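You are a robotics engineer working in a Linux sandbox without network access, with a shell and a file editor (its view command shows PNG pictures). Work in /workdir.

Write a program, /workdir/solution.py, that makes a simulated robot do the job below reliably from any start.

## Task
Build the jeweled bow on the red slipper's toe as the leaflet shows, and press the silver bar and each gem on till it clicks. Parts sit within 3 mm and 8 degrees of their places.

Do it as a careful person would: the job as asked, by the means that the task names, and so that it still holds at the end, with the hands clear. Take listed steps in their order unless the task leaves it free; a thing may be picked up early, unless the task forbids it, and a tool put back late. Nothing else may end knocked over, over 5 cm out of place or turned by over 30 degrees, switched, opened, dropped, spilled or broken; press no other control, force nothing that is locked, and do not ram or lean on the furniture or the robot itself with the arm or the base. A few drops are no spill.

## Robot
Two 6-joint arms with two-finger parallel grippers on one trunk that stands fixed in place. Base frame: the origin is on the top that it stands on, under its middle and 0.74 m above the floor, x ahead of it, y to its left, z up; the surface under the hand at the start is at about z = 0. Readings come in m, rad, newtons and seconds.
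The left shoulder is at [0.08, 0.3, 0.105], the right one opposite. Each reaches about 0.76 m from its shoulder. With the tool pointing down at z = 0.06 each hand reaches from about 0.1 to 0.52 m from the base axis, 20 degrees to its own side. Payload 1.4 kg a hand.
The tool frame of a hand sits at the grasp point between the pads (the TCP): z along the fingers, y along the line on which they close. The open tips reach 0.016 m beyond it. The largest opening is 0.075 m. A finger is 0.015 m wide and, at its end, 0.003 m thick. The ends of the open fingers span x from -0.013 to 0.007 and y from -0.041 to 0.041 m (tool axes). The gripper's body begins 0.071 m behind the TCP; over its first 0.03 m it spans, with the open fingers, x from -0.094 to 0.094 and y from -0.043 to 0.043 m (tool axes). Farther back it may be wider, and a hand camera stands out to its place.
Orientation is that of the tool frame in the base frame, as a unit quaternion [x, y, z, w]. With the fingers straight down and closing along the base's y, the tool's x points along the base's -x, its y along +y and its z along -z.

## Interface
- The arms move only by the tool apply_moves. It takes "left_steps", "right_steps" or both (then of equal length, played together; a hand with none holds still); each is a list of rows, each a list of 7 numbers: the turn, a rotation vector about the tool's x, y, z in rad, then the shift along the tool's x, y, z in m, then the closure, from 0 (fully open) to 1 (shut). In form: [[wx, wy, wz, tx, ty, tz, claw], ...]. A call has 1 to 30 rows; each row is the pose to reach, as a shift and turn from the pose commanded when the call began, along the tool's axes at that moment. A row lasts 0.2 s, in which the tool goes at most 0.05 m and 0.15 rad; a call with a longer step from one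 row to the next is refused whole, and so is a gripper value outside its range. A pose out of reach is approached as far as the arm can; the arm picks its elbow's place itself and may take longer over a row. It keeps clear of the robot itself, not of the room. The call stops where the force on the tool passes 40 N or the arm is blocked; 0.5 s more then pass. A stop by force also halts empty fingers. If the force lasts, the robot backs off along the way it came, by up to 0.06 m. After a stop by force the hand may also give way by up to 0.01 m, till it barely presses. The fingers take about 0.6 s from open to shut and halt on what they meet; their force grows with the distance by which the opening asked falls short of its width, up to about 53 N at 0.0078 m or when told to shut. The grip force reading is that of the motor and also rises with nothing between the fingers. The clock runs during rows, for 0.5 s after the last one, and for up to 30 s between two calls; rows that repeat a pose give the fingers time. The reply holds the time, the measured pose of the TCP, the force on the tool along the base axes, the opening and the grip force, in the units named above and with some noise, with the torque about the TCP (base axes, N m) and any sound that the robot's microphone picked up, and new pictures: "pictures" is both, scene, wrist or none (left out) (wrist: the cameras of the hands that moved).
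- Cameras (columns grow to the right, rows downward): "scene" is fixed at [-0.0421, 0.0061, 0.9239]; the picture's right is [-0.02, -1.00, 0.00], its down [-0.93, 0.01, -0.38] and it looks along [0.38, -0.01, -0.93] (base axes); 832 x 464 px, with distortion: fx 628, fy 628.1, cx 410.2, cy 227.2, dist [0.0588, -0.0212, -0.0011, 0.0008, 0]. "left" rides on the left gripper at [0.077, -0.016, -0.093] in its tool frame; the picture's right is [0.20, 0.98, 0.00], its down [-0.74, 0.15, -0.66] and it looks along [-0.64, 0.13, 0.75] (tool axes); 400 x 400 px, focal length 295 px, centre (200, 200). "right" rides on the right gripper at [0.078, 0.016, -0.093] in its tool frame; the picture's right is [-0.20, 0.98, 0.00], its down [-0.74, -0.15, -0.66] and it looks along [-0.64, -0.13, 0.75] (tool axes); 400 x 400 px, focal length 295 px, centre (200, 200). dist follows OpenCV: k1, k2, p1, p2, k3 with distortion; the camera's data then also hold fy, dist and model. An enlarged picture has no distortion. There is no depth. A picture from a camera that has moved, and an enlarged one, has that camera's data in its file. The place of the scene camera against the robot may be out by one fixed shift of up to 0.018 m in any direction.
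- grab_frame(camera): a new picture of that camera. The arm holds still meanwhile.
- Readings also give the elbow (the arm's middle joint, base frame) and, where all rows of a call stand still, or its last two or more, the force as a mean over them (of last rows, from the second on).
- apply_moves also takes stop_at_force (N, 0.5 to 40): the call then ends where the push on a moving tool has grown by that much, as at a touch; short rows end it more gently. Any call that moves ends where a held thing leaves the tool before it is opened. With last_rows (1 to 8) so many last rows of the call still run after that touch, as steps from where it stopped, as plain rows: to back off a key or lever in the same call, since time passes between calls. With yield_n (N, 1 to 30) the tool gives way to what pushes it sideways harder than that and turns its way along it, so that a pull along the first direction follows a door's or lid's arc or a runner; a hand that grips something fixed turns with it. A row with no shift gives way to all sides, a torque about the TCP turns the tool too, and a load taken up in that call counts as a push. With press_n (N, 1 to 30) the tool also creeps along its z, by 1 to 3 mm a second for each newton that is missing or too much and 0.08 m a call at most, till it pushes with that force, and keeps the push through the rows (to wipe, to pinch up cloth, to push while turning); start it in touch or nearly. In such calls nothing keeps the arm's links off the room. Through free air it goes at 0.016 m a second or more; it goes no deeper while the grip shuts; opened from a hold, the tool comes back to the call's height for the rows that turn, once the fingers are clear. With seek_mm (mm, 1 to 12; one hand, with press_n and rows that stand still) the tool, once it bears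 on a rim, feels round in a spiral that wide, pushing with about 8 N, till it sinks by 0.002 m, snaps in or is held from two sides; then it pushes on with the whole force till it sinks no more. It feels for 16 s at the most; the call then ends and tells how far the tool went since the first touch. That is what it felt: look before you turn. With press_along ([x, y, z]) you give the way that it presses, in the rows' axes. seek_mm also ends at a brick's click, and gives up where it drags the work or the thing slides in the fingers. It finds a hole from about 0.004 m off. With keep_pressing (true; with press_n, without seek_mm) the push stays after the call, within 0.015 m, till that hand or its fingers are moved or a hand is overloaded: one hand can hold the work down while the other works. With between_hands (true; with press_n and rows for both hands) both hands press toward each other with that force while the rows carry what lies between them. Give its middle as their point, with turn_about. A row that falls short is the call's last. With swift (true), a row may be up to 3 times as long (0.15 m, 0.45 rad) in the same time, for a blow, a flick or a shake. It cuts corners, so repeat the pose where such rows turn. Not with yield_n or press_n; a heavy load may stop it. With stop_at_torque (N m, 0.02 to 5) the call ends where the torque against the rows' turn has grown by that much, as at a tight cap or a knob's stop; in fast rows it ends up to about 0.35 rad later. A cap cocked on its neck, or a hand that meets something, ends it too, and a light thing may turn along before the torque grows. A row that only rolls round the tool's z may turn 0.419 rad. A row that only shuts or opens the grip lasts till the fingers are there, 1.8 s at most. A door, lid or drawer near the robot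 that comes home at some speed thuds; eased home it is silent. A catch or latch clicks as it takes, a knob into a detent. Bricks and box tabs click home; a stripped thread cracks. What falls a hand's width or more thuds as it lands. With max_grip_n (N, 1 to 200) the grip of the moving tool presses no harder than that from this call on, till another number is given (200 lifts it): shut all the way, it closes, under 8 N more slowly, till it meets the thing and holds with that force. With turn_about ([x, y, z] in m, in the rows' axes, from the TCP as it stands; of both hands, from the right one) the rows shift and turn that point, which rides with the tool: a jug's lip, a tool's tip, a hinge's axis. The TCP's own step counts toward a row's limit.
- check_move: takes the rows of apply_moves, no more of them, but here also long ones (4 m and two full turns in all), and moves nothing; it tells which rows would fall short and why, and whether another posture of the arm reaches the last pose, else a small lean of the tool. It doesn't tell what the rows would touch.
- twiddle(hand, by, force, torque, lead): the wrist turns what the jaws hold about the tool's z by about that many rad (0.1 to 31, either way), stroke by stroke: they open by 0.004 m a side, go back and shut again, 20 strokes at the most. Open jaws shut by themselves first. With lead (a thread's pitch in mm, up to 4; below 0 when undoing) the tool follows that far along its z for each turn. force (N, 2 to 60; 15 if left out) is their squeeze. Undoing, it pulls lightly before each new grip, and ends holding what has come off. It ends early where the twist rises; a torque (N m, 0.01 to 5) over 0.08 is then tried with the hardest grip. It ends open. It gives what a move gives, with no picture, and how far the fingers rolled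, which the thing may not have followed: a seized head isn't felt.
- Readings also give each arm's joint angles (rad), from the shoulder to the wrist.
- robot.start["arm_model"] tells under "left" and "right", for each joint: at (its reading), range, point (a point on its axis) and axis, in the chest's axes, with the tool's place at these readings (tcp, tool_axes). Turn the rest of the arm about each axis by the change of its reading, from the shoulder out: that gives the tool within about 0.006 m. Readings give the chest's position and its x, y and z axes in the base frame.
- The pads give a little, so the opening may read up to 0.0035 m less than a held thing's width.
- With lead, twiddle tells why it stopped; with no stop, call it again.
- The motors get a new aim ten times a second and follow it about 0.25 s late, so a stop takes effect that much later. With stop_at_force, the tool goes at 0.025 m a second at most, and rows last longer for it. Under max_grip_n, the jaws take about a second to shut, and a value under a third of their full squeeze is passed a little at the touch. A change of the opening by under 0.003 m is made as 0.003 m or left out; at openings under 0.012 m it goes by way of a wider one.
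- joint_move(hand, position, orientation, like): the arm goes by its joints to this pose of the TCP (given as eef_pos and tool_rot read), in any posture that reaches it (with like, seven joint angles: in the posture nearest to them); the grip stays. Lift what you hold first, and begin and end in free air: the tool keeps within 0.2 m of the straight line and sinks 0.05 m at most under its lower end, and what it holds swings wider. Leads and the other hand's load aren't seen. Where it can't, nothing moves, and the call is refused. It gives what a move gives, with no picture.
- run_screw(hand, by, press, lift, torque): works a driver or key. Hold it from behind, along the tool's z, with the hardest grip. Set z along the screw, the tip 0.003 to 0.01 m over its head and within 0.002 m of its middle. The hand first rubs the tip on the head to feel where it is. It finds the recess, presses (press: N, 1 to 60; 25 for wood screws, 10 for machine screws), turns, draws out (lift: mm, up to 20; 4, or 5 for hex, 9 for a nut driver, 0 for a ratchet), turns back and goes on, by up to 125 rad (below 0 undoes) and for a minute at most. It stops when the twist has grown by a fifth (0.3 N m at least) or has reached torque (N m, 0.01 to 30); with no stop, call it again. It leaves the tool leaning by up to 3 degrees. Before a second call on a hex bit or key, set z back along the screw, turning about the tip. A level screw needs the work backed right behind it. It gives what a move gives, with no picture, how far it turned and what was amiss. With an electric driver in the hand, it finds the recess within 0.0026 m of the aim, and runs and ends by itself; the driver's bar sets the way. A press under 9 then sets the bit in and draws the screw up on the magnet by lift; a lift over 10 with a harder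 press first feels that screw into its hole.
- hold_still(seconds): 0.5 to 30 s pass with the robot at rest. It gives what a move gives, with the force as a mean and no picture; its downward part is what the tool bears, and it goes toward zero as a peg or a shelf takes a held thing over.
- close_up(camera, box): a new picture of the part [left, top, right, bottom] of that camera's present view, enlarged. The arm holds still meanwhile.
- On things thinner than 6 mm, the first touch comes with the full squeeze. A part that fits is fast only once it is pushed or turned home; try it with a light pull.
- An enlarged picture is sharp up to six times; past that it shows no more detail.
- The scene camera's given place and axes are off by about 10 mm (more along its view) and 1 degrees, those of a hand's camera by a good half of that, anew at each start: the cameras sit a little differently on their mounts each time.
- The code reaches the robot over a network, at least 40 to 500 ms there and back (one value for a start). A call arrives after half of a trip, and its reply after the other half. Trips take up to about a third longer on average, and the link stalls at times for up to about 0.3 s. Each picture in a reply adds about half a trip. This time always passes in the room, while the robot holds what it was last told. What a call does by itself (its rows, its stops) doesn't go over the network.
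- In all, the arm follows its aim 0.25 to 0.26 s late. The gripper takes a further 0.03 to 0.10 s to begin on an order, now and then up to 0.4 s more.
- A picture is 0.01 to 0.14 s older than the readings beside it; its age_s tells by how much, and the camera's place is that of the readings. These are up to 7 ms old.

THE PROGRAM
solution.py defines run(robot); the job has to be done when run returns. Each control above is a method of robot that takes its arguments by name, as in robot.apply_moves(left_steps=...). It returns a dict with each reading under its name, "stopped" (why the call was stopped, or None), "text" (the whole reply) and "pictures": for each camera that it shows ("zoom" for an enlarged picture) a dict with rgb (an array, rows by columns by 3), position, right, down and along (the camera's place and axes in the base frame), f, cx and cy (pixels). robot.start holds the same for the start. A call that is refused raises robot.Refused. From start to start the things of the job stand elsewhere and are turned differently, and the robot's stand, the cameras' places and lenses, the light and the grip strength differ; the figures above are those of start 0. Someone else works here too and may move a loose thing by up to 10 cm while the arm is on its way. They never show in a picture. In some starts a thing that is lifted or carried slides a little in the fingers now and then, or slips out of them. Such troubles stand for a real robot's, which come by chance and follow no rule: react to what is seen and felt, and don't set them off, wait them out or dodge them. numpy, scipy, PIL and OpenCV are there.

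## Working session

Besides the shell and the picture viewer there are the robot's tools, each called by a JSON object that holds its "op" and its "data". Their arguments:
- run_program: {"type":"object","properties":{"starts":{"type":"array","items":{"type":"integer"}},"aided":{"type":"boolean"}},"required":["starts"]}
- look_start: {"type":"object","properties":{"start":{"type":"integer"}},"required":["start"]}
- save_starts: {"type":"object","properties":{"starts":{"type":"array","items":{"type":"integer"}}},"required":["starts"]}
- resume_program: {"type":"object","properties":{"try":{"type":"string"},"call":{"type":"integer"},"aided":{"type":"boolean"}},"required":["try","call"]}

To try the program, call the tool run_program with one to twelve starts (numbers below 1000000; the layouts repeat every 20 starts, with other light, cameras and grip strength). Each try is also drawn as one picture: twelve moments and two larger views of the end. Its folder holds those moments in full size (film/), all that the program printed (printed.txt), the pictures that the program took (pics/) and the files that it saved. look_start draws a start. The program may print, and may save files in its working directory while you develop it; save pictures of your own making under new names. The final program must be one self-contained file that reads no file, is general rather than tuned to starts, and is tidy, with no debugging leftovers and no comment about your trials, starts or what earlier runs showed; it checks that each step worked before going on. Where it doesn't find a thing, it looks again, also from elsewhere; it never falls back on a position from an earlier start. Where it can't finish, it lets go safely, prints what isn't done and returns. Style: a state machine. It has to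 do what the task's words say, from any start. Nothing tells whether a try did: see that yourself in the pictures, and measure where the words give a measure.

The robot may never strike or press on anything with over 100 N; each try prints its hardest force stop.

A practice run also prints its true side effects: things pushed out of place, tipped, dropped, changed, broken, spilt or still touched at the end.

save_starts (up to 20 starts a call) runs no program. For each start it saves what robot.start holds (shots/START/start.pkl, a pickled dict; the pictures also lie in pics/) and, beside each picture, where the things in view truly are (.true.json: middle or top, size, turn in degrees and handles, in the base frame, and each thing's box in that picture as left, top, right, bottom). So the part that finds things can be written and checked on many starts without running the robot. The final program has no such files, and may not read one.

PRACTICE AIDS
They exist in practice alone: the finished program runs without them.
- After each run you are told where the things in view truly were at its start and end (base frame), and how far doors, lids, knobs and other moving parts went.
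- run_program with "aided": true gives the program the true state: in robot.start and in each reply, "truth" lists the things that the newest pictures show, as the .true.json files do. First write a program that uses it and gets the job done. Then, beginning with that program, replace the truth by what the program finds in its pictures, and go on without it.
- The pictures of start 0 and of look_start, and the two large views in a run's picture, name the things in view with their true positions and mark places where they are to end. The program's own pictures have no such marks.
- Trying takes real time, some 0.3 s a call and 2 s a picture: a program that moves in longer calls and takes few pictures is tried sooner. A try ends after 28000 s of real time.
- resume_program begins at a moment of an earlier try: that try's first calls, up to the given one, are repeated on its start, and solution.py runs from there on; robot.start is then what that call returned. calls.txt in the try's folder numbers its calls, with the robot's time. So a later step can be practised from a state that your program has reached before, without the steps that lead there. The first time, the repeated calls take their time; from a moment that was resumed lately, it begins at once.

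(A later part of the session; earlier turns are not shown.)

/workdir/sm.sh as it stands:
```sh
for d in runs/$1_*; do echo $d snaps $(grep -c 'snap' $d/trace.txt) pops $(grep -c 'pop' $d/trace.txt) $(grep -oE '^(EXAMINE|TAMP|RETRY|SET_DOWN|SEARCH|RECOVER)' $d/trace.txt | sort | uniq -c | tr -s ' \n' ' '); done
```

{"op": "run_program", "data": {"starts": [2203,2208,2212,2213,2214,2215,2216,2217,2218,2219,2220,2224]}}

```text
start 2203: the program ran to its end; ended at 494 s after 210 calls; force stops 0; side effects: none; picture: runs/049_start2203/film.png
truly, at the start (base frame, m): ribbon tail piece middle [0.195, 0.435, 0.023], turned -90.0 degrees; large bow middle [0.325, 0.5, 0.024], turned -90.0 degrees; small bow middle [0.335, 0.12, 0.023], turned -90.0 degrees; setting bar middle [0.21, 0.53, 0.024], turned 0.0 degrees; round gem middle [0.212, 0.069, 0.021], turned 155.0 degrees; round gem middle [0.093, 0.127, 0.006], turned 58.0 degrees; round gem middle [0.3, 0.017, 0.006], turned -155.0 degrees; round gem middle [0.369, 0.381, 0.018], turned -95.0 degrees; bow leaflet middle [0.501, 0.324, 0.133], turned -89.0 degrees; flat glitter slipper middle [0.26, 0.31, 0.048], turned -90.0 degrees; bow work board middle [0.26, 0.31, 0.014], turned -90.0 degrees
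truly, at the end (base frame, m): ribbon tail piece middle [0.177, 0.31, 0.064], turned -91.0 degrees; large bow middle [0.198, 0.31, 0.07], turned -91.0 degrees; small bow middle [0.198, 0.31, 0.077], turned 90.0 degrees; setting bar middle [0.197, 0.31, 0.085], turned 91.0 degrees; square gem middle [0.197, 0.31, 0.092], turned -89.0 degrees; round gem middle [0.198, 0.29, 0.092], turned 16.0 degrees; round gem middle [0.197, 0.329, 0.092], turned -44.0 degrees; round gem middle [0.198, 0.273, 0.092], turned -163.0 degrees; round gem middle [0.197, 0.347, 0.092], turned -134.0 degrees; flat glitter slipper middle [0.26, 0.309, 0.048], turned -91.0 degrees; bow work board middle [0.26, 0.31, 0.014], turned -90.0 degrees; bow leaflet middle [0.501, 0.324, 0.133], turned -89.0 degrees

start 2208: the program ran to its end; ended at 538 s after 228 calls; force stops 0; side effects: none; picture: runs/049_start2208/film.png
truly, at the start (base frame, m): ribbon tail piece middle [0.195, 0.435, 0.023], turned -90.0 degrees; large bow middle [0.325, 0.5, 0.024], turned -90.0 degrees; small bow middle [0.335, 0.12, 0.023], turned -90.0 degrees; setting bar middle [0.21, 0.53, 0.024], turned 0.0 degrees; square gem middle [0.407, 0.121, 0.006], turned 12.0 degrees; round gem middle [0.272, 0.04, 0.018], turned 137.0 degrees; round gem middle [0.18, 0.235, 0.018], turned -137.0 degrees; round gem middle [0.289, 0.243, 0.018], turned 135.0 degrees; bow leaflet middle [0.517, 0.297, 0.133], turned -91.0 degrees; flat glitter slipper middle [0.26, 0.31, 0.048], turned -90.0 degrees; bow work board middle [0.26, 0.31, 0.014], turned -90.0 degrees
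truly, at the end (base frame, m): ribbon tail piece middle [0.178, 0.312, 0.064], turned -92.0 degrees; large bow middle [0.198, 0.311, 0.07], turned -92.0 degrees; small bow middle [0.198, 0.311, 0.077], turned 88.0 degrees; setting bar middle [0.198, 0.311, 0.085], turned 90.0 degrees; square gem middle [0.198, 0.311, 0.092], turned -180.0 degrees; round gem middle [0.197, 0.33, 0.092], turned -15.0 degrees; round gem middle [0.198, 0.291, 0.092], turned 45.0 degrees; round gem middle [0.197, 0.348, 0.092], turned 45.0 degrees; round gem middle [0.198, 0.274, 0.092], turned 165.0 degrees; flat glitter slipper middle [0.26, 0.309, 0.048], turned -92.0 degrees; bow work board middle [0.26, 0.31, 0.014], turned -90.0 degrees; bow leaflet middle [0.517, 0.297, 0.133], turned -91.0 degrees

start 2212: the program ran to its end; ended at 521 s after 220 calls; force stops 0; side effects: none; picture: runs/049_start2212/film.png
truly, at the start (base frame, m): ribbon tail piece middle [0.245, 0.435, 0.023], turned -90.0 degrees; large bow middle [0.375, 0.5, 0.024], turned -90.0 degrees; small bow middle [0.385, 0.12, 0.023], turned -90.0 degrees; setting bar middle [0.26, 0.53, 0.024], turned 0.0 degrees; square gem middle [0.362, 0.211, 0.018], turned -93.0 degrees; round gem middle [0.179, 0.075, 0.006], turned -68.0 degrees; round gem middle [0.215, 0.044, 0.018], turned 5.0 degrees; round gem middle [0.312, 0.183, 0.021], turned 132.0 degrees; flat glitter slipper middle [0.31, 0.31, 0.048], turned -90.0 degrees; bow work board middle [0.31, 0.31, 0.014], turned -90.0 degrees; bow leaflet middle [0.559, 0.264, 0.133], turned -87.0 degrees
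truly, at the end (base frame, m): ribbon tail piece middle [0.228, 0.308, 0.064], turned -90.0 degrees; large bow middle [0.248, 0.308, 0.07], turned -90.0 degrees; small bow middle [0.248, 0.308, 0.077], turned -90.0 degrees; setting bar middle [0.247, 0.308, 0.085], turned -90.0 degrees; square gem middle [0.247, 0.308, 0.092], turned 0.0 degrees; round gem middle [0.247, 0.327, 0.092], turned 75.0 degrees; round gem middle [0.247, 0.288, 0.092], turned 15.0 degrees; round gem middle [0.247, 0.271, 0.092], turned -136.0 degrees; round gem middle [0.247, 0.345, 0.092], turned 135.0 degrees; flat glitter slipper middle [0.309, 0.309, 0.048], turned -89.0 degrees; bow work board middle [0.31, 0.31, 0.014], turned -90.0 degrees; bow leaflet middle [0.559, 0.264, 0.133], turned -87.0 degrees

start 2213: the program ran to its end; ended at 799 s after 292 calls; force stops 0; side effects: none; picture: runs/049_start2213/film.png
truly, at the start (base frame, m): ribbon tail piece middle [0.295, 0.335, 0.023], turned -90.0 degrees; large bow middle [0.425, 0.4, 0.024], turned -90.0 degrees; small bow middle [0.435, 0.02, 0.023], turned -90.0 degrees; setting bar middle [0.31, 0.43, 0.024], turned 0.0 degrees; square gem middle [0.351, 0.031, 0.021], turned 41.0 degrees; round gem middle [0.389, -0.025, 0.018], turned -8.0 degrees; round gem middle [0.402, -0.129, 0.006], turned 6.0 degrees; round gem middle [0.511, 0.123, 0.007], turned 127.0 degrees; flat glitter slipper middle [0.36, 0.21, 0.048], turned -90.0 degrees; bow work board middle [0.36, 0.21, 0.014], turned -90.0 degrees; bow leaflet middle [0.615, 0.158, 0.133], turned -91.0 degrees
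truly, at the end (base frame, m): ribbon tail piece middle [0.277, 0.211, 0.064], turned -91.0 degrees; large bow middle [0.297, 0.21, 0.07], turned -91.0 degrees; small bow middle [0.297, 0.21, 0.077], turned -91.0 degrees; setting bar middle [0.297, 0.21, 0.085], turned -90.0 degrees; square gem middle [0.297, 0.21, 0.092], turned -180.0 degrees; round gem middle [0.297, 0.19, 0.092], turned -166.0 degrees; round gem middle [0.297, 0.229, 0.092], turned -46.0 degrees; round gem middle [0.297, 0.247, 0.092], turned 135.0 degrees; round gem middle [0.297, 0.173, 0.092], turned -76.0 degrees; flat glitter slipper middle [0.359, 0.209, 0.048], turned -91.0 degrees; bow work board middle [0.36, 0.21, 0.014], turned -90.0 degrees; bow leaflet middle [0.615, 0.158, 0.133], turned -91.0 degrees
Setback: the fingers do not get round the blue gem

start 2214: the program ran to its end; ended at 634 s after 229 calls; force stops 0; side effects: none; picture: runs/049_start2214/film.png
truly, at the start (base frame, m): ribbon tail piece middle [0.295, 0.385, 0.023], turned -90.0 degrees; large bow middle [0.425, 0.45, 0.024], turned -90.0 degrees; small bow middle [0.435, 0.07, 0.023], turned -90.0 degrees; setting bar middle [0.31, 0.48, 0.024], turned 0.0 degrees; square gem middle [0.381, 0.101, 0.018], turned -11.0 degrees; round gem middle [0.292, 0.179, 0.018], turned -29.0 degrees; round gem middle [0.45, -0.001, 0.018], turned -1.0 degrees; round gem middle [0.413, 0.358, 0.018], turned 12.0 degrees; flat glitter slipper middle [0.36, 0.26, 0.048], turned -90.0 degrees; bow work board middle [0.36, 0.26, 0.014], turned -90.0 degrees; bow leaflet middle [0.601, 0.294, 0.133], turned -91.0 degrees
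truly, at the end (base frame, m): ribbon tail piece middle [0.277, 0.259, 0.064], turned -90.0 degrees; large bow middle [0.298, 0.259, 0.07], turned -90.0 degrees; small bow middle [0.297, 0.259, 0.077], turned -90.0 degrees; setting bar middle [0.297, 0.258, 0.085], turned -90.0 degrees; square gem middle [0.297, 0.258, 0.092], turned 0.0 degrees; round gem middle [0.297, 0.239, 0.092], turned -16.0 degrees; round gem middle [0.297, 0.278, 0.092], turned 162.0 degrees; round gem middle [0.297, 0.221, 0.092], turned 15.0 degrees; round gem middle [0.297, 0.295, 0.092], turned -45.0 degrees; flat glitter slipper middle [0.359, 0.259, 0.048], turned -90.0 degrees; bow work board middle [0.36, 0.26, 0.014], turned -90.0 degrees; bow leaflet middle [0.601, 0.294, 0.133], turned -91.0 degrees
Setback: the green gem is not where it was

start 2215: the program ran to its end; ended at 713 s after 313 calls; force stops 0; side effects: none; picture: runs/049_start2215/film.png
truly, at the start (base frame, m): ribbon tail piece middle [0.245, 0.435, 0.023], turned -90.0 degrees; large bow middle [0.375, 0.5, 0.024], turned -90.0 degrees; small bow middle [0.385, 0.12, 0.023], turned -90.0 degrees; setting bar middle [0.26, 0.53, 0.024], turned 0.0 degrees; square gem middle [0.458, 0.251, 0.006], turned 177.0 degrees; round gem middle [0.201, 0.178, 0.02], turned -109.0 degrees; round gem middle [0.211, 0.219, 0.02], turned -82.0 degrees; round gem middle [0.237, 0.107, 0.021], turned -109.0 degrees; round gem middle [0.451, 0.481, 0.006], turned 75.0 degrees; flat glitter slipper middle [0.31, 0.31, 0.048], turned -90.0 degrees; bow work board middle [0.31, 0.31, 0.014], turned -90.0 degrees
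truly, at the end (base frame, m): ribbon tail piece middle [0.229, 0.308, 0.064], turned -90.0 degrees; large bow middle [0.25, 0.308, 0.07], turned -90.0 degrees; small bow middle [0.25, 0.308, 0.077], turned -90.0 degrees; setting bar middle [0.249, 0.308, 0.085], turned -89.0 degrees; square gem middle [0.249, 0.308, 0.092], turned 91.0 degrees; round gem middle [0.249, 0.289, 0.092], turned 135.0 degrees; round gem middle [0.249, 0.328, 0.092], turned 76.0 degrees; round gem middle [0.249, 0.345, 0.092], turned 76.0 degrees; round gem middle [0.25, 0.271, 0.092], turned 76.0 degrees; flat glitter slipper middle [0.311, 0.309, 0.048], turned -89.0 degrees; bow work board middle [0.31, 0.31, 0.014], turned -90.0 degrees

start 2216: the program ran to its end; ended at 541 s after 211 calls; force stops 0; side effects: none; picture: runs/049_start2216/film.png
truly, at the start (base frame, m): ribbon tail piece middle [0.195, 0.385, 0.023], turned -90.0 degrees; large bow middle [0.325, 0.45, 0.024], turned -90.0 degrees; small bow middle [0.335, 0.07, 0.023], turned -90.0 degrees; setting bar middle [0.21, 0.48, 0.024], turned 0.0 degrees; square gem middle [0.234, 0.128, 0.021], turned 143.0 degrees; round gem middle [0.148, 0.005, 0.018], turned 55.0 degrees; round gem middle [0.165, 0.058, 0.021], turned 165.0 degrees; round gem middle [0.322, -0.003, 0.018], turned -25.0 degrees; round gem middle [0.249, 0.349, 0.018], turned -149.0 degrees; flat glitter slipper middle [0.26, 0.26, 0.048], turned -90.0 degrees; bow work board middle [0.26, 0.26, 0.014], turned -90.0 degrees
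truly, at the end (base frame, m): ribbon tail piece middle [0.179, 0.257, 0.064], turned -90.0 degrees; large bow middle [0.199, 0.257, 0.07], turned 90.0 degrees; small bow middle [0.199, 0.257, 0.077], turned -90.0 degrees; setting bar middle [0.199, 0.257, 0.085], turned -90.0 degrees; square gem middle [0.199, 0.257, 0.092], turned 89.0 degrees; round gem middle [0.199, 0.277, 0.092], turned 106.0 degrees; round gem middle [0.199, 0.238, 0.092], turned -136.0 degrees; round gem middle [0.199, 0.22, 0.092], turned -105.0 degrees; round gem middle [0.199, 0.294, 0.092], turned -45.0 degrees; flat glitter slipper middle [0.261, 0.258, 0.048], turned -90.0 degrees; bow work board middle [0.26, 0.26, 0.014], turned -90.0 degrees

start 2217: the program ran to its end; ended at 514 s after 206 calls; force stops 0; side effects: none; picture: runs/049_start2217/film.png
truly, at the start (base frame, m): ribbon tail piece middle [0.295, 0.435, 0.023], turned -90.0 degrees; large bow middle [0.425, 0.5, 0.024], turned -90.0 degrees; small bow middle [0.435, 0.12, 0.023], turned -90.0 degrees; setting bar middle [0.31, 0.53, 0.024], turned 0.0 degrees; square gem middle [0.331, 0.228, 0.018], turned 46.0 degrees; round gem middle [0.426, -0.025, 0.006], turned 43.0 degrees; round gem middle [0.257, 0.172, 0.021], turned -114.0 degrees; round gem middle [0.373, 0.008, 0.006], turned 135.0 degrees; round gem middle [0.365, 0.384, 0.018], turned -128.0 degrees; flat glitter slipper middle [0.36, 0.31, 0.048], turned -90.0 degrees; bow work board middle [0.36, 0.31, 0.014], turned -90.0 degrees
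truly, at the end (base frame, m): ribbon tail piece middle [0.278, 0.312, 0.064], turned -91.0 degrees; large bow middle [0.298, 0.311, 0.07], turned -91.0 degrees; small bow middle [0.298, 0.311, 0.077], turned -91.0 degrees; setting bar middle [0.297, 0.312, 0.085], turned -90.0 degrees; square gem middle [0.297, 0.312, 0.092], turned 0.0 degrees; round gem middle [0.297, 0.331, 0.092], turned -75.0 degrees; round gem middle [0.297, 0.292, 0.092], turned -76.0 degrees; round gem middle [0.297, 0.275, 0.092], turned -105.0 degrees; round gem middle [0.298, 0.349, 0.092], turned 75.0 degrees; flat glitter slipper middle [0.359, 0.311, 0.048], turned -91.0 degrees; bow work board middle [0.36, 0.31, 0.014], turned -90.0 degrees

start 2218: the program ran to its end; ended at 456 s after 207 calls; force stops 0; side effects: none; picture: runs/049_start2218/film.png
truly, at the start (base frame, m): ribbon tail piece middle [0.245, 0.285, 0.023], turned -90.0 degrees; large bow middle [0.375, 0.35, 0.024], turned -90.0 degrees; small bow middle [0.385, -0.03, 0.023], turned -90.0 degrees; setting bar middle [0.26, 0.38, 0.024], turned 0.0 degrees; square gem middle [0.361, 0.073, 0.018], turned -108.0 degrees; round gem middle [0.193, -0.02, 0.018], turned 57.0 degrees; round gem middle [0.235, -0.058, 0.021], turned 127.0 degrees; round gem middle [0.261, -0.103, 0.018], turned 77.0 degrees; round gem middle [0.427, 0.001, 0.018], turned 28.0 degrees; flat glitter slipper middle [0.31, 0.16, 0.048], turned -90.0 degrees; bow work board middle [0.31, 0.16, 0.014], turned -90.0 degrees; bow leaflet middle [0.571, 0.08, 0.133], turned -88.0 degrees
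truly, at the end (base frame, m): ribbon tail piece middle [0.23, 0.16, 0.064], turned -91.0 degrees; large bow middle [0.25, 0.16, 0.07], turned 89.0 degrees; small bow middle [0.25, 0.16, 0.077], turned -91.0 degrees; setting bar middle [0.249, 0.16, 0.085], turned -92.0 degrees; square gem middle [0.249, 0.16, 0.092], turned 179.0 degrees; round gem middle [0.25, 0.18, 0.092], turned -47.0 degrees; round gem middle [0.249, 0.141, 0.092], turned 163.0 degrees; round gem middle [0.25, 0.197, 0.092], turned 133.0 degrees; round gem middle [0.248, 0.123, 0.092], turned -137.0 degrees; flat glitter slipper middle [0.311, 0.159, 0.048], turned -91.0 degrees; bow work board middle [0.31, 0.16, 0.014], turned -90.0 degrees; bow leaflet middle [0.571, 0.08, 0.133], turned -88.0 degrees

start 2219: the program ran to its end; ended at 456 s after 205 calls; force stops 0; side effects: none; picture: runs/049_start2219/film.png
truly, at the start (base frame, m): ribbon tail piece middle [0.295, 0.335, 0.023], turned -90.0 degrees; large bow middle [0.425, 0.4, 0.024], turned -90.0 degrees; small bow middle [0.435, 0.02, 0.023], turned -90.0 degrees; setting bar middle [0.31, 0.43, 0.024], turned 0.0 degrees; square gem middle [0.398, 0.097, 0.018], turned -144.0 degrees; round gem middle [0.428, -0.091, 0.006], turned -49.0 degrees; round gem middle [0.386, -0.039, 0.018], turned 149.0 degrees; round gem middle [0.346, -0.02, 0.021], turned -70.0 degrees; round gem middle [0.413, 0.315, 0.018], turned -64.0 degrees; flat glitter slipper middle [0.36, 0.21, 0.048], turned -90.0 degrees; bow work board middle [0.36, 0.21, 0.014], turned -90.0 degrees; bow leaflet middle [0.606, 0.26, 0.133], turned -87.0 degrees
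truly, at the end (base frame, m): ribbon tail piece middle [0.279, 0.209, 0.064], turned -90.0 degrees; large bow middle [0.299, 0.209, 0.07], turned -90.0 degrees; small bow middle [0.299, 0.209, 0.077], turned -90.0 degrees; setting bar middle [0.299, 0.209, 0.085], turned -91.0 degrees; square gem middle [0.299, 0.209, 0.092], turned 179.0 degrees; round gem middle [0.299, 0.19, 0.092], turned -75.0 degrees; round gem middle [0.299, 0.229, 0.092], turned -166.0 degrees; round gem middle [0.299, 0.172, 0.092], turned -76.0 degrees; round gem middle [0.3, 0.246, 0.092], turned -75.0 degrees; flat glitter slipper middle [0.361, 0.209, 0.048], turned -90.0 degrees; bow work board middle [0.36, 0.21, 0.014], turned -90.0 degrees; bow leaflet middle [0.606, 0.26, 0.133], turned -87.0 degrees

start 2220: the program ran to its end; ended at 568 s after 223 calls; force stops 0; side effects: none; picture: runs/049_start2220/film.png
truly, at the start (base frame, m): ribbon tail piece middle [0.295, 0.135, 0.023], turned -90.0 degrees; large bow middle [0.425, 0.2, 0.024], turned -90.0 degrees; small bow middle [0.435, -0.18, 0.023], turned -90.0 degrees; setting bar middle [0.31, 0.23, 0.024], turned 0.0 degrees; square gem middle [0.361, -0.061, 0.018], turned 27.0 degrees; round gem middle [0.225, -0.272, 0.006], turned -150.0 degrees; round gem middle [0.267, -0.159, 0.021], turned 159.0 degrees; round gem middle [0.477, -0.252, 0.018], turned -75.0 degrees; round gem middle [0.471, 0.075, 0.018], turned 159.0 degrees; bow leaflet middle [0.614, 0.104, 0.133], turned -86.0 degrees; flat glitter slipper middle [0.36, 0.01, 0.048], turned -90.0 degrees; bow work board middle [0.36, 0.01, 0.014], turned -90.0 degrees
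truly, at the end (base frame, m): ribbon tail piece middle [0.278, 0.011, 0.064], turned -90.0 degrees; large bow middle [0.298, 0.011, 0.07], turned 90.0 degrees; small bow middle [0.297, 0.011, 0.077], turned -90.0 degrees; setting bar middle [0.297, 0.011, 0.085], turned -91.0 degrees; square gem middle [0.297, 0.011, 0.092], turned -1.0 degrees; round gem middle [0.298, 0.031, 0.092], turned -105.0 degrees; round gem middle [0.297, -0.008, 0.092], turned -166.0 degrees; round gem middle [0.297, -0.026, 0.092], turned -46.0 degrees; round gem middle [0.298, 0.048, 0.092], turned -16.0 degrees; flat glitter slipper middle [0.359, 0.011, 0.048], turned -90.0 degrees; bow work board middle [0.36, 0.01, 0.014], turned -90.0 degrees; bow leaflet middle [0.614, 0.104, 0.133], turned -86.0 degrees

start 2224: the program ran to its end; ended at 582 s after 235 calls; force stops 0; side effects: none; picture: runs/049_start2224/film.png
truly, at the start (base frame, m): ribbon tail piece middle [0.295, 0.435, 0.023], turned -90.0 degrees; large bow middle [0.425, 0.5, 0.024], turned -90.0 degrees; small bow middle [0.435, 0.12, 0.023], turned -90.0 degrees; setting bar middle [0.31, 0.53, 0.024], turned 0.0 degrees; square gem middle [0.496, 0.146, 0.006], turned 159.0 degrees; round gem middle [0.231, 0.13, 0.006], turned 45.0 degrees; round gem middle [0.363, 0.036, 0.018], turned -132.0 degrees; round gem middle [0.421, 0.044, 0.018], turned 162.0 degrees; round gem middle [0.404, 0.39, 0.018], turned -85.0 degrees; flat glitter slipper middle [0.36, 0.31, 0.048], turned -90.0 degrees; bow work board middle [0.36, 0.31, 0.014], turned -90.0 degrees
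truly, at the end (base frame, m): ribbon tail piece middle [0.277, 0.307, 0.064], turned -90.0 degrees; large bow middle [0.297, 0.307, 0.07], turned -90.0 degrees; small bow middle [0.297, 0.307, 0.077], turned -90.0 degrees; setting bar middle [0.297, 0.307, 0.085], turned -90.0 degrees; square gem middle [0.297, 0.307, 0.092], turned 180.0 degrees; round gem middle [0.297, 0.288, 0.092], turned 135.0 degrees; round gem middle [0.297, 0.327, 0.092], turned -45.0 degrees; round gem middle [0.297, 0.27, 0.092], turned -15.0 degrees; round gem middle [0.297, 0.344, 0.092], turned 75.0 degrees; flat glitter slipper middle [0.359, 0.308, 0.048], turned -89.0 degrees; bow work board middle [0.36, 0.31, 0.014], turned -90.0 degrees
```

```bash
cd /workdir; grep "leaflet o" runs/049*/trace.txt | cut -c10-100; sh sm.sh 049; grep -B22 -A12 '!!' runs/049_start2214/trace.txt | grep -v "travel" | cut -c1-170
```

```text
start2203/trace.txt:   leaflet o004 0.94 131 [144.    18.58   0.95]
start2208/trace.txt:   leaflet o004 0.94 136 [160.96  -7.35  -1.02]
start2212/trace.txt:   leaflet o004 0.79 125 [151.83 -48.21   3.09]
start2213/trace.txt:   leaflet o004 1.00 85 [158.02  -0.02  -0.9 ]
start2214/trace.txt:   leaflet o004 1.00 106 [143.69  -0.    -1.44]
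start2215/trace.txt:   leaflet o004 0.64 112 [ 158.49 -140.72    0.57]
start2216/trace.txt:   leaflet o004 1.00 171 [155.8  -82.97   4.71]
start2217/trace.txt:   leaflet o004 1.00 85 [168.66  -0.01  -0.26]
start2218/trace.txt:   leaflet o004 1.00 156 [163.44 -83.1    1.95]
start2219/trace.txt:   leaflet o004 1.00 87 [151.32  -0.02   2.62]
start2220/trace.txt:   leaflet o004 0.88 155 [164.35   0.01   3.71]
start2224/trace.txt:   leaflet o004 0.60 103 [ 153.13 -137.31   -0.01]
runs/049_start2203 snaps 6 pops 0 3 SEARCH
runs/049_start2208 snaps 6 pops 0 2 SET_DOWN
runs/049_start2212 snaps 6 pops 0 1 SET_DOWN
runs/049_start2213 snaps 6 pops 0 1 EXAMINE 1 RECOVER 2 SET_DOWN 1 TAMP
runs/049_start2214 snaps 6 pops 0 1 EXAMINE 1 RECOVER 1 SET_DOWN 1 TAMP
runs/049_start2215 snaps 6 pops 0 1 SEARCH 7 SET_DOWN
runs/049_start2216 snaps 6 pops 0
runs/049_start2217 snaps 6 pops 0 1 SET_DOWN
runs/049_start2218 snaps 6 pops 0 2 EXAMINE
runs/049_start2219 snaps 6 pops 0
runs/049_start2220 snaps 6 pops 0
runs/049_start2224 snaps 6 pops 0 1 EXAMINE 2 SET_DOWN 1 TAMP
   stack o037 0.82 185 plate [-61.86  -1.16  -0.21]
INSERT step 4 #100 t 283
   settle #101 l to [-61.91  -1.81 111.21] off [-0.08  0.44 -0.74  0.14 -0.03 -0.1 ] F [ 1.3 -0.4 -0.6] w 14.7 
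   settle #102 l to [-61.91  -1.81 107.21] off [ 0.31 -0.42  1.04  0.06 -0.1  -0.26] F [1.5 0.2 1.6] w 14.7 
   feel #103 [-0.33  0.71 -0.75  0.06  0.37 -0.09] F [ 1.2 -0.1  2.7]
PRESS step 4 #103 t 295
     push #104 [-1.57  0.47 -1.56  0.31  0.61 -0.08] F [ 0.4 -0.4 10.4] w 14.7  
     push #105 [-2.15  0.93 -3.36  0.32  1.09 -0.06] F [ 0.1 -0.3 16.9] w 14.7  snap
     push #106 [ 0.1  -0.25 -1.3   0.06  0.38 -0.16] F [ 0.   0.1 -1.9] w 14.7  
RELEASE step 4 #106 t 302
   line #108 l to [-61.89  -1.19 131.79] off [-0.35  0.39 -3.46  0.06  0.31  0.08] F [-0.4 -1.2 -1.8] w 23.7 
LOCATE step 5 #108 t 305
   look o038 left 0.99 244 moved [-0.79  0.36 -0.28 -0.03  0.13 -0.04] 
   gem_pose green gem 1 mid [ -79.8  -242.75   21.15] tilt 0 az 0 miss 0.22 lead 0.47
   thing o039 green gem 0.92 185 moved [ 0.06 -0.12  0.   -0.02  0.01 -0.27] at [ -79.75 -242.87   21.15] tilt 0 yaw 27
THINK step 5 #110 t 309
   plan left cost 0.0 tool x [ 0.31  0.95 -0.  ] z [-0. -0. -1.] open 24 seat x [-0. -1.  0.] 0.8s
APPROACH step 5 #110 t 309
   look o040 left 0.98 244 moved [-0.05  0.26 -0.13 -0.03  0.03 -0.05] 
   thing o041 green gem 0.00 0 moved [0. 0. 0. 0. 0. 0.] at [   0.1  -202.     21.15] tilt 0 yaw 27
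  !! Trouble('the green gem is not where it was')
RECOVER step 5 #113 t 320
LOCATE step 5 #113 t 320
   look o042 left 1.00 249 moved [-0.14 -0.07 -0.24  0.03  0.04  0.  ] 
   look o043 left 0.98 234 moved [ 0.62  0.2   0.02 -0.06  0.13  0.1 ] 
   gem_pose green gem 1 mid [  11.76 -199.07   19.11] tilt 15 az 0 miss 0.46 lead 0.44
   thing o044 green gem 0.94 189 moved [-0.04 -0.09  0.05 -0.66  1.28 -2.49] at [  11.86 -199.16   19.12] tilt 16 yaw -3
THINK step 5 #116 t 330
   plan left cost 1.5 tool x [-0.97 -0.21  0.1 ] z [-0.11  0.04 -0.99] open 24 rest [ -70.  -175.    15.9] tilt 0 1.5s
APPROACH step 5 #116 t 330
```

```bash
cd /workdir && awk '/step 8/{f=1} f' runs/049_start2213/trace.txt | grep -v "look o" | cut -c1-165 | head -110
```

```text
LOCATE step 8 #191 t 512
   travel #192 l to [142.38 -92.38  64.27] off [ 1.31  0.21  7.3  -0.79 -0.31  0.64] F [0.1 0.5 1. ] w 50.2 
   gem_pose blue gem 1 mid [150.97 -87.43   7.04] tilt 150 az -164 miss 0.63 lead 0.17
   thing o065 blue gem 0.98 235 moved [ 0.49 -0.27 -0.49  1.73  7.07 -4.  ] at [150.76 -87.3    6.94] tilt 143 yaw 15
   travel #194 l to [137.51 -80.68  65.06] off [-2.33 -4.43  3.69 -0.37 -0.24 -1.12] F [-5.5  2.6 -1.6] w 50.2 
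   gem_pose blue gem 2 mid [150.84 -87.34   7.12] tilt 142 az -173 miss 0.73 lead 0.38
   gem_pose blue gem 1 mid [150.76 -87.4    6.87] tilt 142 az -173 miss 0.66 lead 0.28
   thing o067 blue gem 0.94 201 moved [-0.51 -0.15  0.24  2.74 -1.08  4.16] at [150.46 -87.53   7.27] tilt 144 yaw 13
   travel #196 l to [139.05 -95.98  65.54] off [ 2.23  6.81 -4.87  0.51  0.54  1.45] F [ 4.3 -2.6  0.8] w 50.2 
   gem_pose blue gem 2 mid [150.87 -87.41   7.23] tilt 142 az -173 miss 0.72 lead 0.39
   gem_pose blue gem 1 mid [151.14 -87.63   7.04] tilt 150 az -164 miss 0.63 lead 0.21
   thing o069 blue gem 0.98 230 moved [-0.1   0.11  0.1   3.49  0.11  4.83] at [150.79 -87.32   7.31] tilt 143 yaw 14
THINK step 8 #197 t 533
   plan left cost 22.1 tool x [-0.84 -0.05 -0.54] z [ 0.55 -0.09 -0.83] open 21 rest [ -71.61 -161.01   22.9 ] tilt 95 0.5s
APPROACH step 8 #197 t 533
   travel #198 l to [144.73 -83.23  48.58] off [-2.14 -3.37 -5.46  0.56  0.73 -0.89] F [ 2.5 -0.6  0.6] w 20.3 
   gem_pose blue gem 2 mid [151.03 -87.45   7.18] tilt 150 az -164 miss 0.66 lead 0.38
   gem_pose blue gem 1 mid [151.1  -87.2    6.87] tilt 142 az -173 miss 0.59 lead 0.22
   thing o071 blue gem 0.99 240 moved [ 0.31 -0.35 -0.48  1.66  6.06 -3.98] at [150.74 -87.42   7.02] tilt 144 yaw 14
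PICK step 8 #200 t 541
   settle #201 l to [144.32 -85.15  30.2 ] off [-0.58  0.58 -2.33  0.22  0.11 -0.07] F [-0.5  0.9  0.5] w 20.3 
   settle #202 l to [144.32 -86.32  18.26] off [ 1.29  0.38  5.36 -0.27 -0.46  0.03] F [ 4.9 -2.   0.5] w 20.3 
   settle #203 l to [144.32 -85.15  30.2 ] off [-0.58  1.19 -1.93  0.01  0.27  0.21] F [ 1.8 -0.3 -1.2] w 20.3 
   settle #204 l to [144.32 -86.32  14.5 ] off [ 0.7  -0.92  6.03 -0.46 -0.62 -0.14] F [-2.   0.9 -0.3] w 20.3 
   settle #205 l to [144.32 -85.15  30.2 ] off [-1.29 -0.22 -0.13  0.    0.25 -0.15] F [ 0.2 -0.7 -1.2] w 20.3 
   settle #206 l to [144.32 -86.32  14.26] off [ 1.38 -0.03  7.88 -0.17 -0.82  0.09] F [-2.3  1.4 -0.2] w 20.3 
   shun [-0.5 -0.   0. ]
   settle #207 l to [143.82 -85.15  30.2 ] off [-1.39  0.07 -0.73  0.08  0.26 -0.01] F [-0.8  0.8 -1.5] w 20.3 
   settle #208 l to [143.82 -86.32  14.26] off [ 3.27 -1.02  8.27 -0.24 -0.83 -0.05] F [ 3.4 -2.2  1.6] w 20.3 
  !! Trouble('the fingers do not get round the blue gem')
RECOVER step 8 #208 t 571
   line #209 l to [147.09 -87.34  52.53] off [-0.09 -0.52 -5.26  0.15  0.26 -0.09] F [ 1.3  0.4 -2.5] w 20.3 
LOCATE step 8 #209 t 574
   travel #210 l to [140.55 -76.67  65.14] off [ 0.13 -2.23  7.5  -0.19 -1.14  0.18] F [-10.6   3.7  -2.9] w 50.2 
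   gem_pose blue gem 1 mid [150.32 -88.02   6.93] tilt 135 az 180 miss 0.59 lead 0.38
   thing o073 blue gem 0.99 244 moved [-0.68 -0.03  0.61  0.24 -6.52  0.58] at [150.17 -88.07   7.07] tilt 142 yaw -18
   travel #212 l to [141.7  -83.22  66.24] off [ 3.25  4.26 -0.6   0.36 -0.01  1.06] F [ 4.1 -1.4  0.2] w 50.2 
   gem_pose blue gem 2 mid [150.87 -88.19   7.05] tilt 142 az -173 miss 0.63 lead 0.49
   gem_pose blue gem 1 mid [151.21 -88.81   6.87] tilt 142 az -173 miss 0.65 lead 0.20
   thing o075 blue gem 0.98 233 moved [ 0.3  -0.48  0.    0.43  0.81 -6.09] at [151.08 -88.22   7.1 ] tilt 142 yaw -18
   travel #214 l to [140.9  -77.47  65.22] off [-0.4  -2.85  7.14 -0.37 -0.97 -1.06] F [-4.4  1.9 -1.8] w 50.2 
   gem_pose blue gem 2 mid [150.69 -87.22   7.92] tilt 142 az -173 miss 0.62 lead 0.50
   gem_pose blue gem 1 mid [150.79 -86.85   6.93] tilt 135 az 180 miss 0.56 lead 0.40
   thing o077 blue gem 0.99 244 moved [-0.47 -0.16 -0.3   0.48  0.7  -5.65] at [150.14 -86.96   7.66] tilt 142 yaw -17
THINK step 8 #215 t 592
   plan left cost 24.2 tool x [-0.75 -0.01 -0.67] z [ 0.67  0.02 -0.75] open 21 rest [ -65.6 -159.4   22.9] tilt 95 0.5s
APPROACH step 8 #215 t 592
   travel #216 l to [142.58 -87.47  47.96] off [ 2.57  0.73 -0.6  -0.04  0.37 -0.15] F [ 2.8 -1.  -0.4] w 20.3 
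   gem_pose blue gem 2 mid [151.31 -87.44   6.79] tilt 142 az -173 miss 0.55 lead 0.29
   thing o079 blue gem 0.99 237 moved [-0.03 -1.27 -0.17  0.14  1.57 -6.06] at [151.12 -88.28   6.81] tilt 141 yaw -18
PICK step 8 #218 t 598
   settle #219 l to [143.72 -88.45  29.22] off [ 1.07 -0.85  5.46 -0.32 -0.78 -0.05] F [-2.9  2.7 -0.7] w 20.3 
   settle #220 l to [143.72 -88.4   17.22] off [ 2.31 -1.2   2.48 -0.11 -0.3   0.03] F [-0.3 -0.5  1.2] w 20.3 
   settle #221 l to [143.72 -88.45  29.22] off [-0.35 -0.29 -5.09  0.27  0.67 -0.07] F [-0.9  0.1 -0.6] w 20.3 
   settle #222 l to [143.72 -88.4   15.49] off [ 1.31 -0.2   4.05 -0.15 -0.52  0.13] F [-0.6 -0.1  0.7] w 20.3 
   settle #223 l to [143.72 -88.45  29.22] off [ 1.14 -0.66  0.81 -0.07 -0.31 -0.08] F [ 6.8 -1.8 -0.6] w 20.3 
   settle #224 l to [143.72 -88.4   13.87] off [ 1.    0.42  6.   -0.4  -0.67  0.16] F [-2.6  1.6  0.3] w 20.3 
   shun [-0.5  -0.01  0.  ]
   settle #225 l to [143.22 -88.46  29.22] off [-0.72  0.82 -0.11 -0.05  0.06  0.17] F [-0.1 -0.2 -0.5] w 20.3 
   settle #226 l to [143.22 -88.41  13.22] off [ 1.43 -0.2   5.49 -0.15 -0.31  0.13] F [-1.3  0.3 -0.4] w 20.3 
   line #228 l to [144.78 -88.52  48.93] off [-1.47  0.14 -5.3   0.21  0.63 -0.03] F [-0.4  0.8 -1.8] w 11.4 
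SET_DOWN step 8 #228 t 631
   travel #229 l to [ -66.96 -158.04   65.34] off [ 4.18  3.49  5.22 -0.04 -0.96  1.11] F [-1.8  3.7 -1.5] w 11.4 
   held o081 0.89 170 moved [-0.2  -0.06 -0.53  0.5  -0.21 -0.02] at [-3.12 -0.06 11.73]
   settle #231 l to [ -66.96 -158.04   33.88] off [ 1.81 -0.37  2.36 -0.12 -0.36  0.21] F [ 0.2 -0.1  0. ] w 11.4 
   line #233 l to [ -66.96 -158.04   65.34] off [-0.13  1.87 -5.5   0.68  0.43  0.2 ] F [ 0.7 -0.6 -2.1] w 20.3 
LOCATE step 8 #233 t 645
   travel #234 l to [ -60.83 -147.23   82.71] off [-1.3  -3.82 -0.59  0.07  0.22 -0.92] F [ 3.3 -3.8  0.4] w 50.2 
   gem_pose blue gem 1 mid [ -67.6  -156.1    21.18] tilt 90 az 135 miss 0.28 lead 0.60
   thing o083 blue gem 0.96 217 moved [-0.15  0.06  0.01 -0.01 -0.    0.45] at [ -67.79 -156.08   21.18] tilt 90 yaw -135
THINK step 8 #235 t 647
   plan left cost 3.6 tool x [-0.55  0.54 -0.64] z [ 0.46 -0.45 -0.77] open 21 rest [ -71.4  -155.81   17.2 ] tilt 15 1.4s
APPROACH step 8 #235 t 647
   travel #236 l to [ -73.22 -150.73   61.75] off [ 3.22  1.15  2.21 -0.03  0.2   0.85] F [ 3.  -1.6  0.5] w 20.3 
   gem_pose blue gem 2 mid [ -67.94 -155.94   21.79] tilt 90 az 135 miss 0.29 lead 0.63
   thing o085 blue gem 0.95 205 moved [ 0.6  -0.76  0.05 -0.04 -0.02 -1.01] at [ -67.26 -156.62   21.23] tilt 90 yaw -136
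PICK step 8 #238 t 653
   settle #239 l to [ -72.56 -151.13   43.79] off [ 0.95  0.18  2.79 -0.11 -0.37  0.25] F [-0.1  0.2  0.6] w 20.3 
   settle #240 l to [ -72.56 -151.13   31.79] off [ 0.9  -1.9   1.2  -0.42 -0.33 -0.28] F [ 0.1  1.6 -0.4] w 20.3 
   settle #241 l to [ -72.56 -151.13   43.79] off [-1.02  2.46 -1.58  0.3   0.3  -0.12] F [-0.3  0.8 -0.6] w 20.3 
   settle #242 l to [ -72.56 -151.13   30.95] off [ 2.5  -2.29  2.15 -0.42 -0.4   0.01] F [0.9 1.4 0. ] w 20.3 
   settle #243 l to [ -72.56 -151.13   43.79] off [ 0.48 -1.34  0.44 -0.05 -0.16 -0.02] F [-2.1  0.6 -1.4] w 20.3 
   settle #244 l to [ -72.56 -151.13   30.03] off [ 1.58 -3.22  1.64 -0.36 -0.53  0.06] F [ 1.5 -1.   0.1] w 20.3 
   settle #245 l to [ -72.56 -151.13   43.79] off [ 1.01 -0.72 -0.86 -0.11 -0.1   0.22] F [ 1.2 -0.4 -1.2] w 20.3 
   settle #246 l to [ -72.56 -151.13   30.11] off [-0.18 -0.32  1.77 -0.2  -0.26 -0.08] F [-1.3  0.1 -1.7] w 20.3 
   line #248 l to [ -72.74 -151.45   61.89] off [-1.23  1.27 -4.55  0.26  0.27  0.08] F [-0.9  0.2 -2.6] w 11.4 
SET_DOWN step 8 #248 t 686
   travel #250 l to [ -77.24 -159.18   63.26] off [-0.3   1.65  1.89 -1.02  0.17  0.85] F [-0.3  3.2  0.1] w 11.4 
   held o087 0.92 184 moved [ 0.4  -0.05 -0.89  0.49  0.26  0.61] at [-3.19 -0.05 16.15]
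   settle #252 l to [ -77.24 -159.18   31.29] off [ 0.3  -1.33  2.13 -0.55 -0.34 -0.07] F [ 0.5 -3.1  0.3] w 11.4 
   line #254 l to [ -77.24 -159.18   63.26] off [-1.19  1.83 -4.95  0.82  0.2  -0.17] F [ 0.6  0.4 -1.7] w 20.3 
LOCATE step 8 #254 t 703
   travel #255 l to [ -60.89 -161.31   83.32] off [-0.89 -0.89 -3.2   0.83 -0.05 -0.93] F [-0.7  0.2 -0.5] w 50.2 
   gem_pose blue gem 1 mid [ -72.   -156.81   21.15] tilt 0 az 0 miss 0.17 lead 0.50
   thing o089 blue gem 0.99 237 moved [-0.09  0.09  0.    0.03 -0.01 -0.67] at [ -72.09 -156.72   21.15] tilt 0 yaw 14
THINK step 8 #256 t 707
   plan left cost 0.0 tool x [-0.51 -0.86 -0.  ] z [ 0.  0. -1.] open 23 seat x [-0.01 -1.    0.  ] 1.2s
APPROACH step 8 #256 t 707
   travel #258 l to [ -72.09 -156.73   65.7 ] off [-0.49 -3.19  0.61 -0.46  0.41 -0.81] F [ 2.3 -3.2  0.4] w 22.2 
   gem_pose blue gem 2 mid [ -72.04 -156.6    21.44] tilt 0 az 0 miss 0.20 lead 0.48
   thing o091 blue gem 0.94 198 moved [-0.02  0.06  0.   -0.02 -0.   -0.95] at [ -72.06 -156.53   21.15] tilt 0 yaw 14
PICK step 8 #260 t 719
   settle #261 l to [ -72.06 -156.53   47.7 ] off [ 1.22 -1.59  1.88 -0.52 -0.23 -0.23] F [0.7 0.2 0.2] w 22.2 
   settle #262 l to [ -72.06 -156.53   35.7 ] off [-0.84  0.35  0.39  0.02 -0.04  0.09] F [-0.1  0.1 -0.9] w 22.2 
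   line #264 l to [ -72.06 -156.53   65.7 ] off [-1.81  1.08 -6.32  0.64  0.71  0.1 ] F [-0.7  0.6 -1.2] w 11.4 
BRING step 8 #264 t 732
   travel #265 l to [-62.91 -36.47 131.19] off [ 1.53 -3.33 -1.27 -0.08 -0.08 -0.82] F [ 4.2 -2.   1.4] w 11.4 
ALIGN step 8 #265 t 734
   settle #266 l to [-62.91 -36.47 116.19] off [-1.2   0.56 -0.25  0.29  0.26 -0.12] F [-0.1  0.9  0.1] w 11.4 
   held o093 0.71 91 moved [ 0.02 -0.1  -0.03  0.02 -1.55  0.55] at [-0.09 -0.1  21.17]
```

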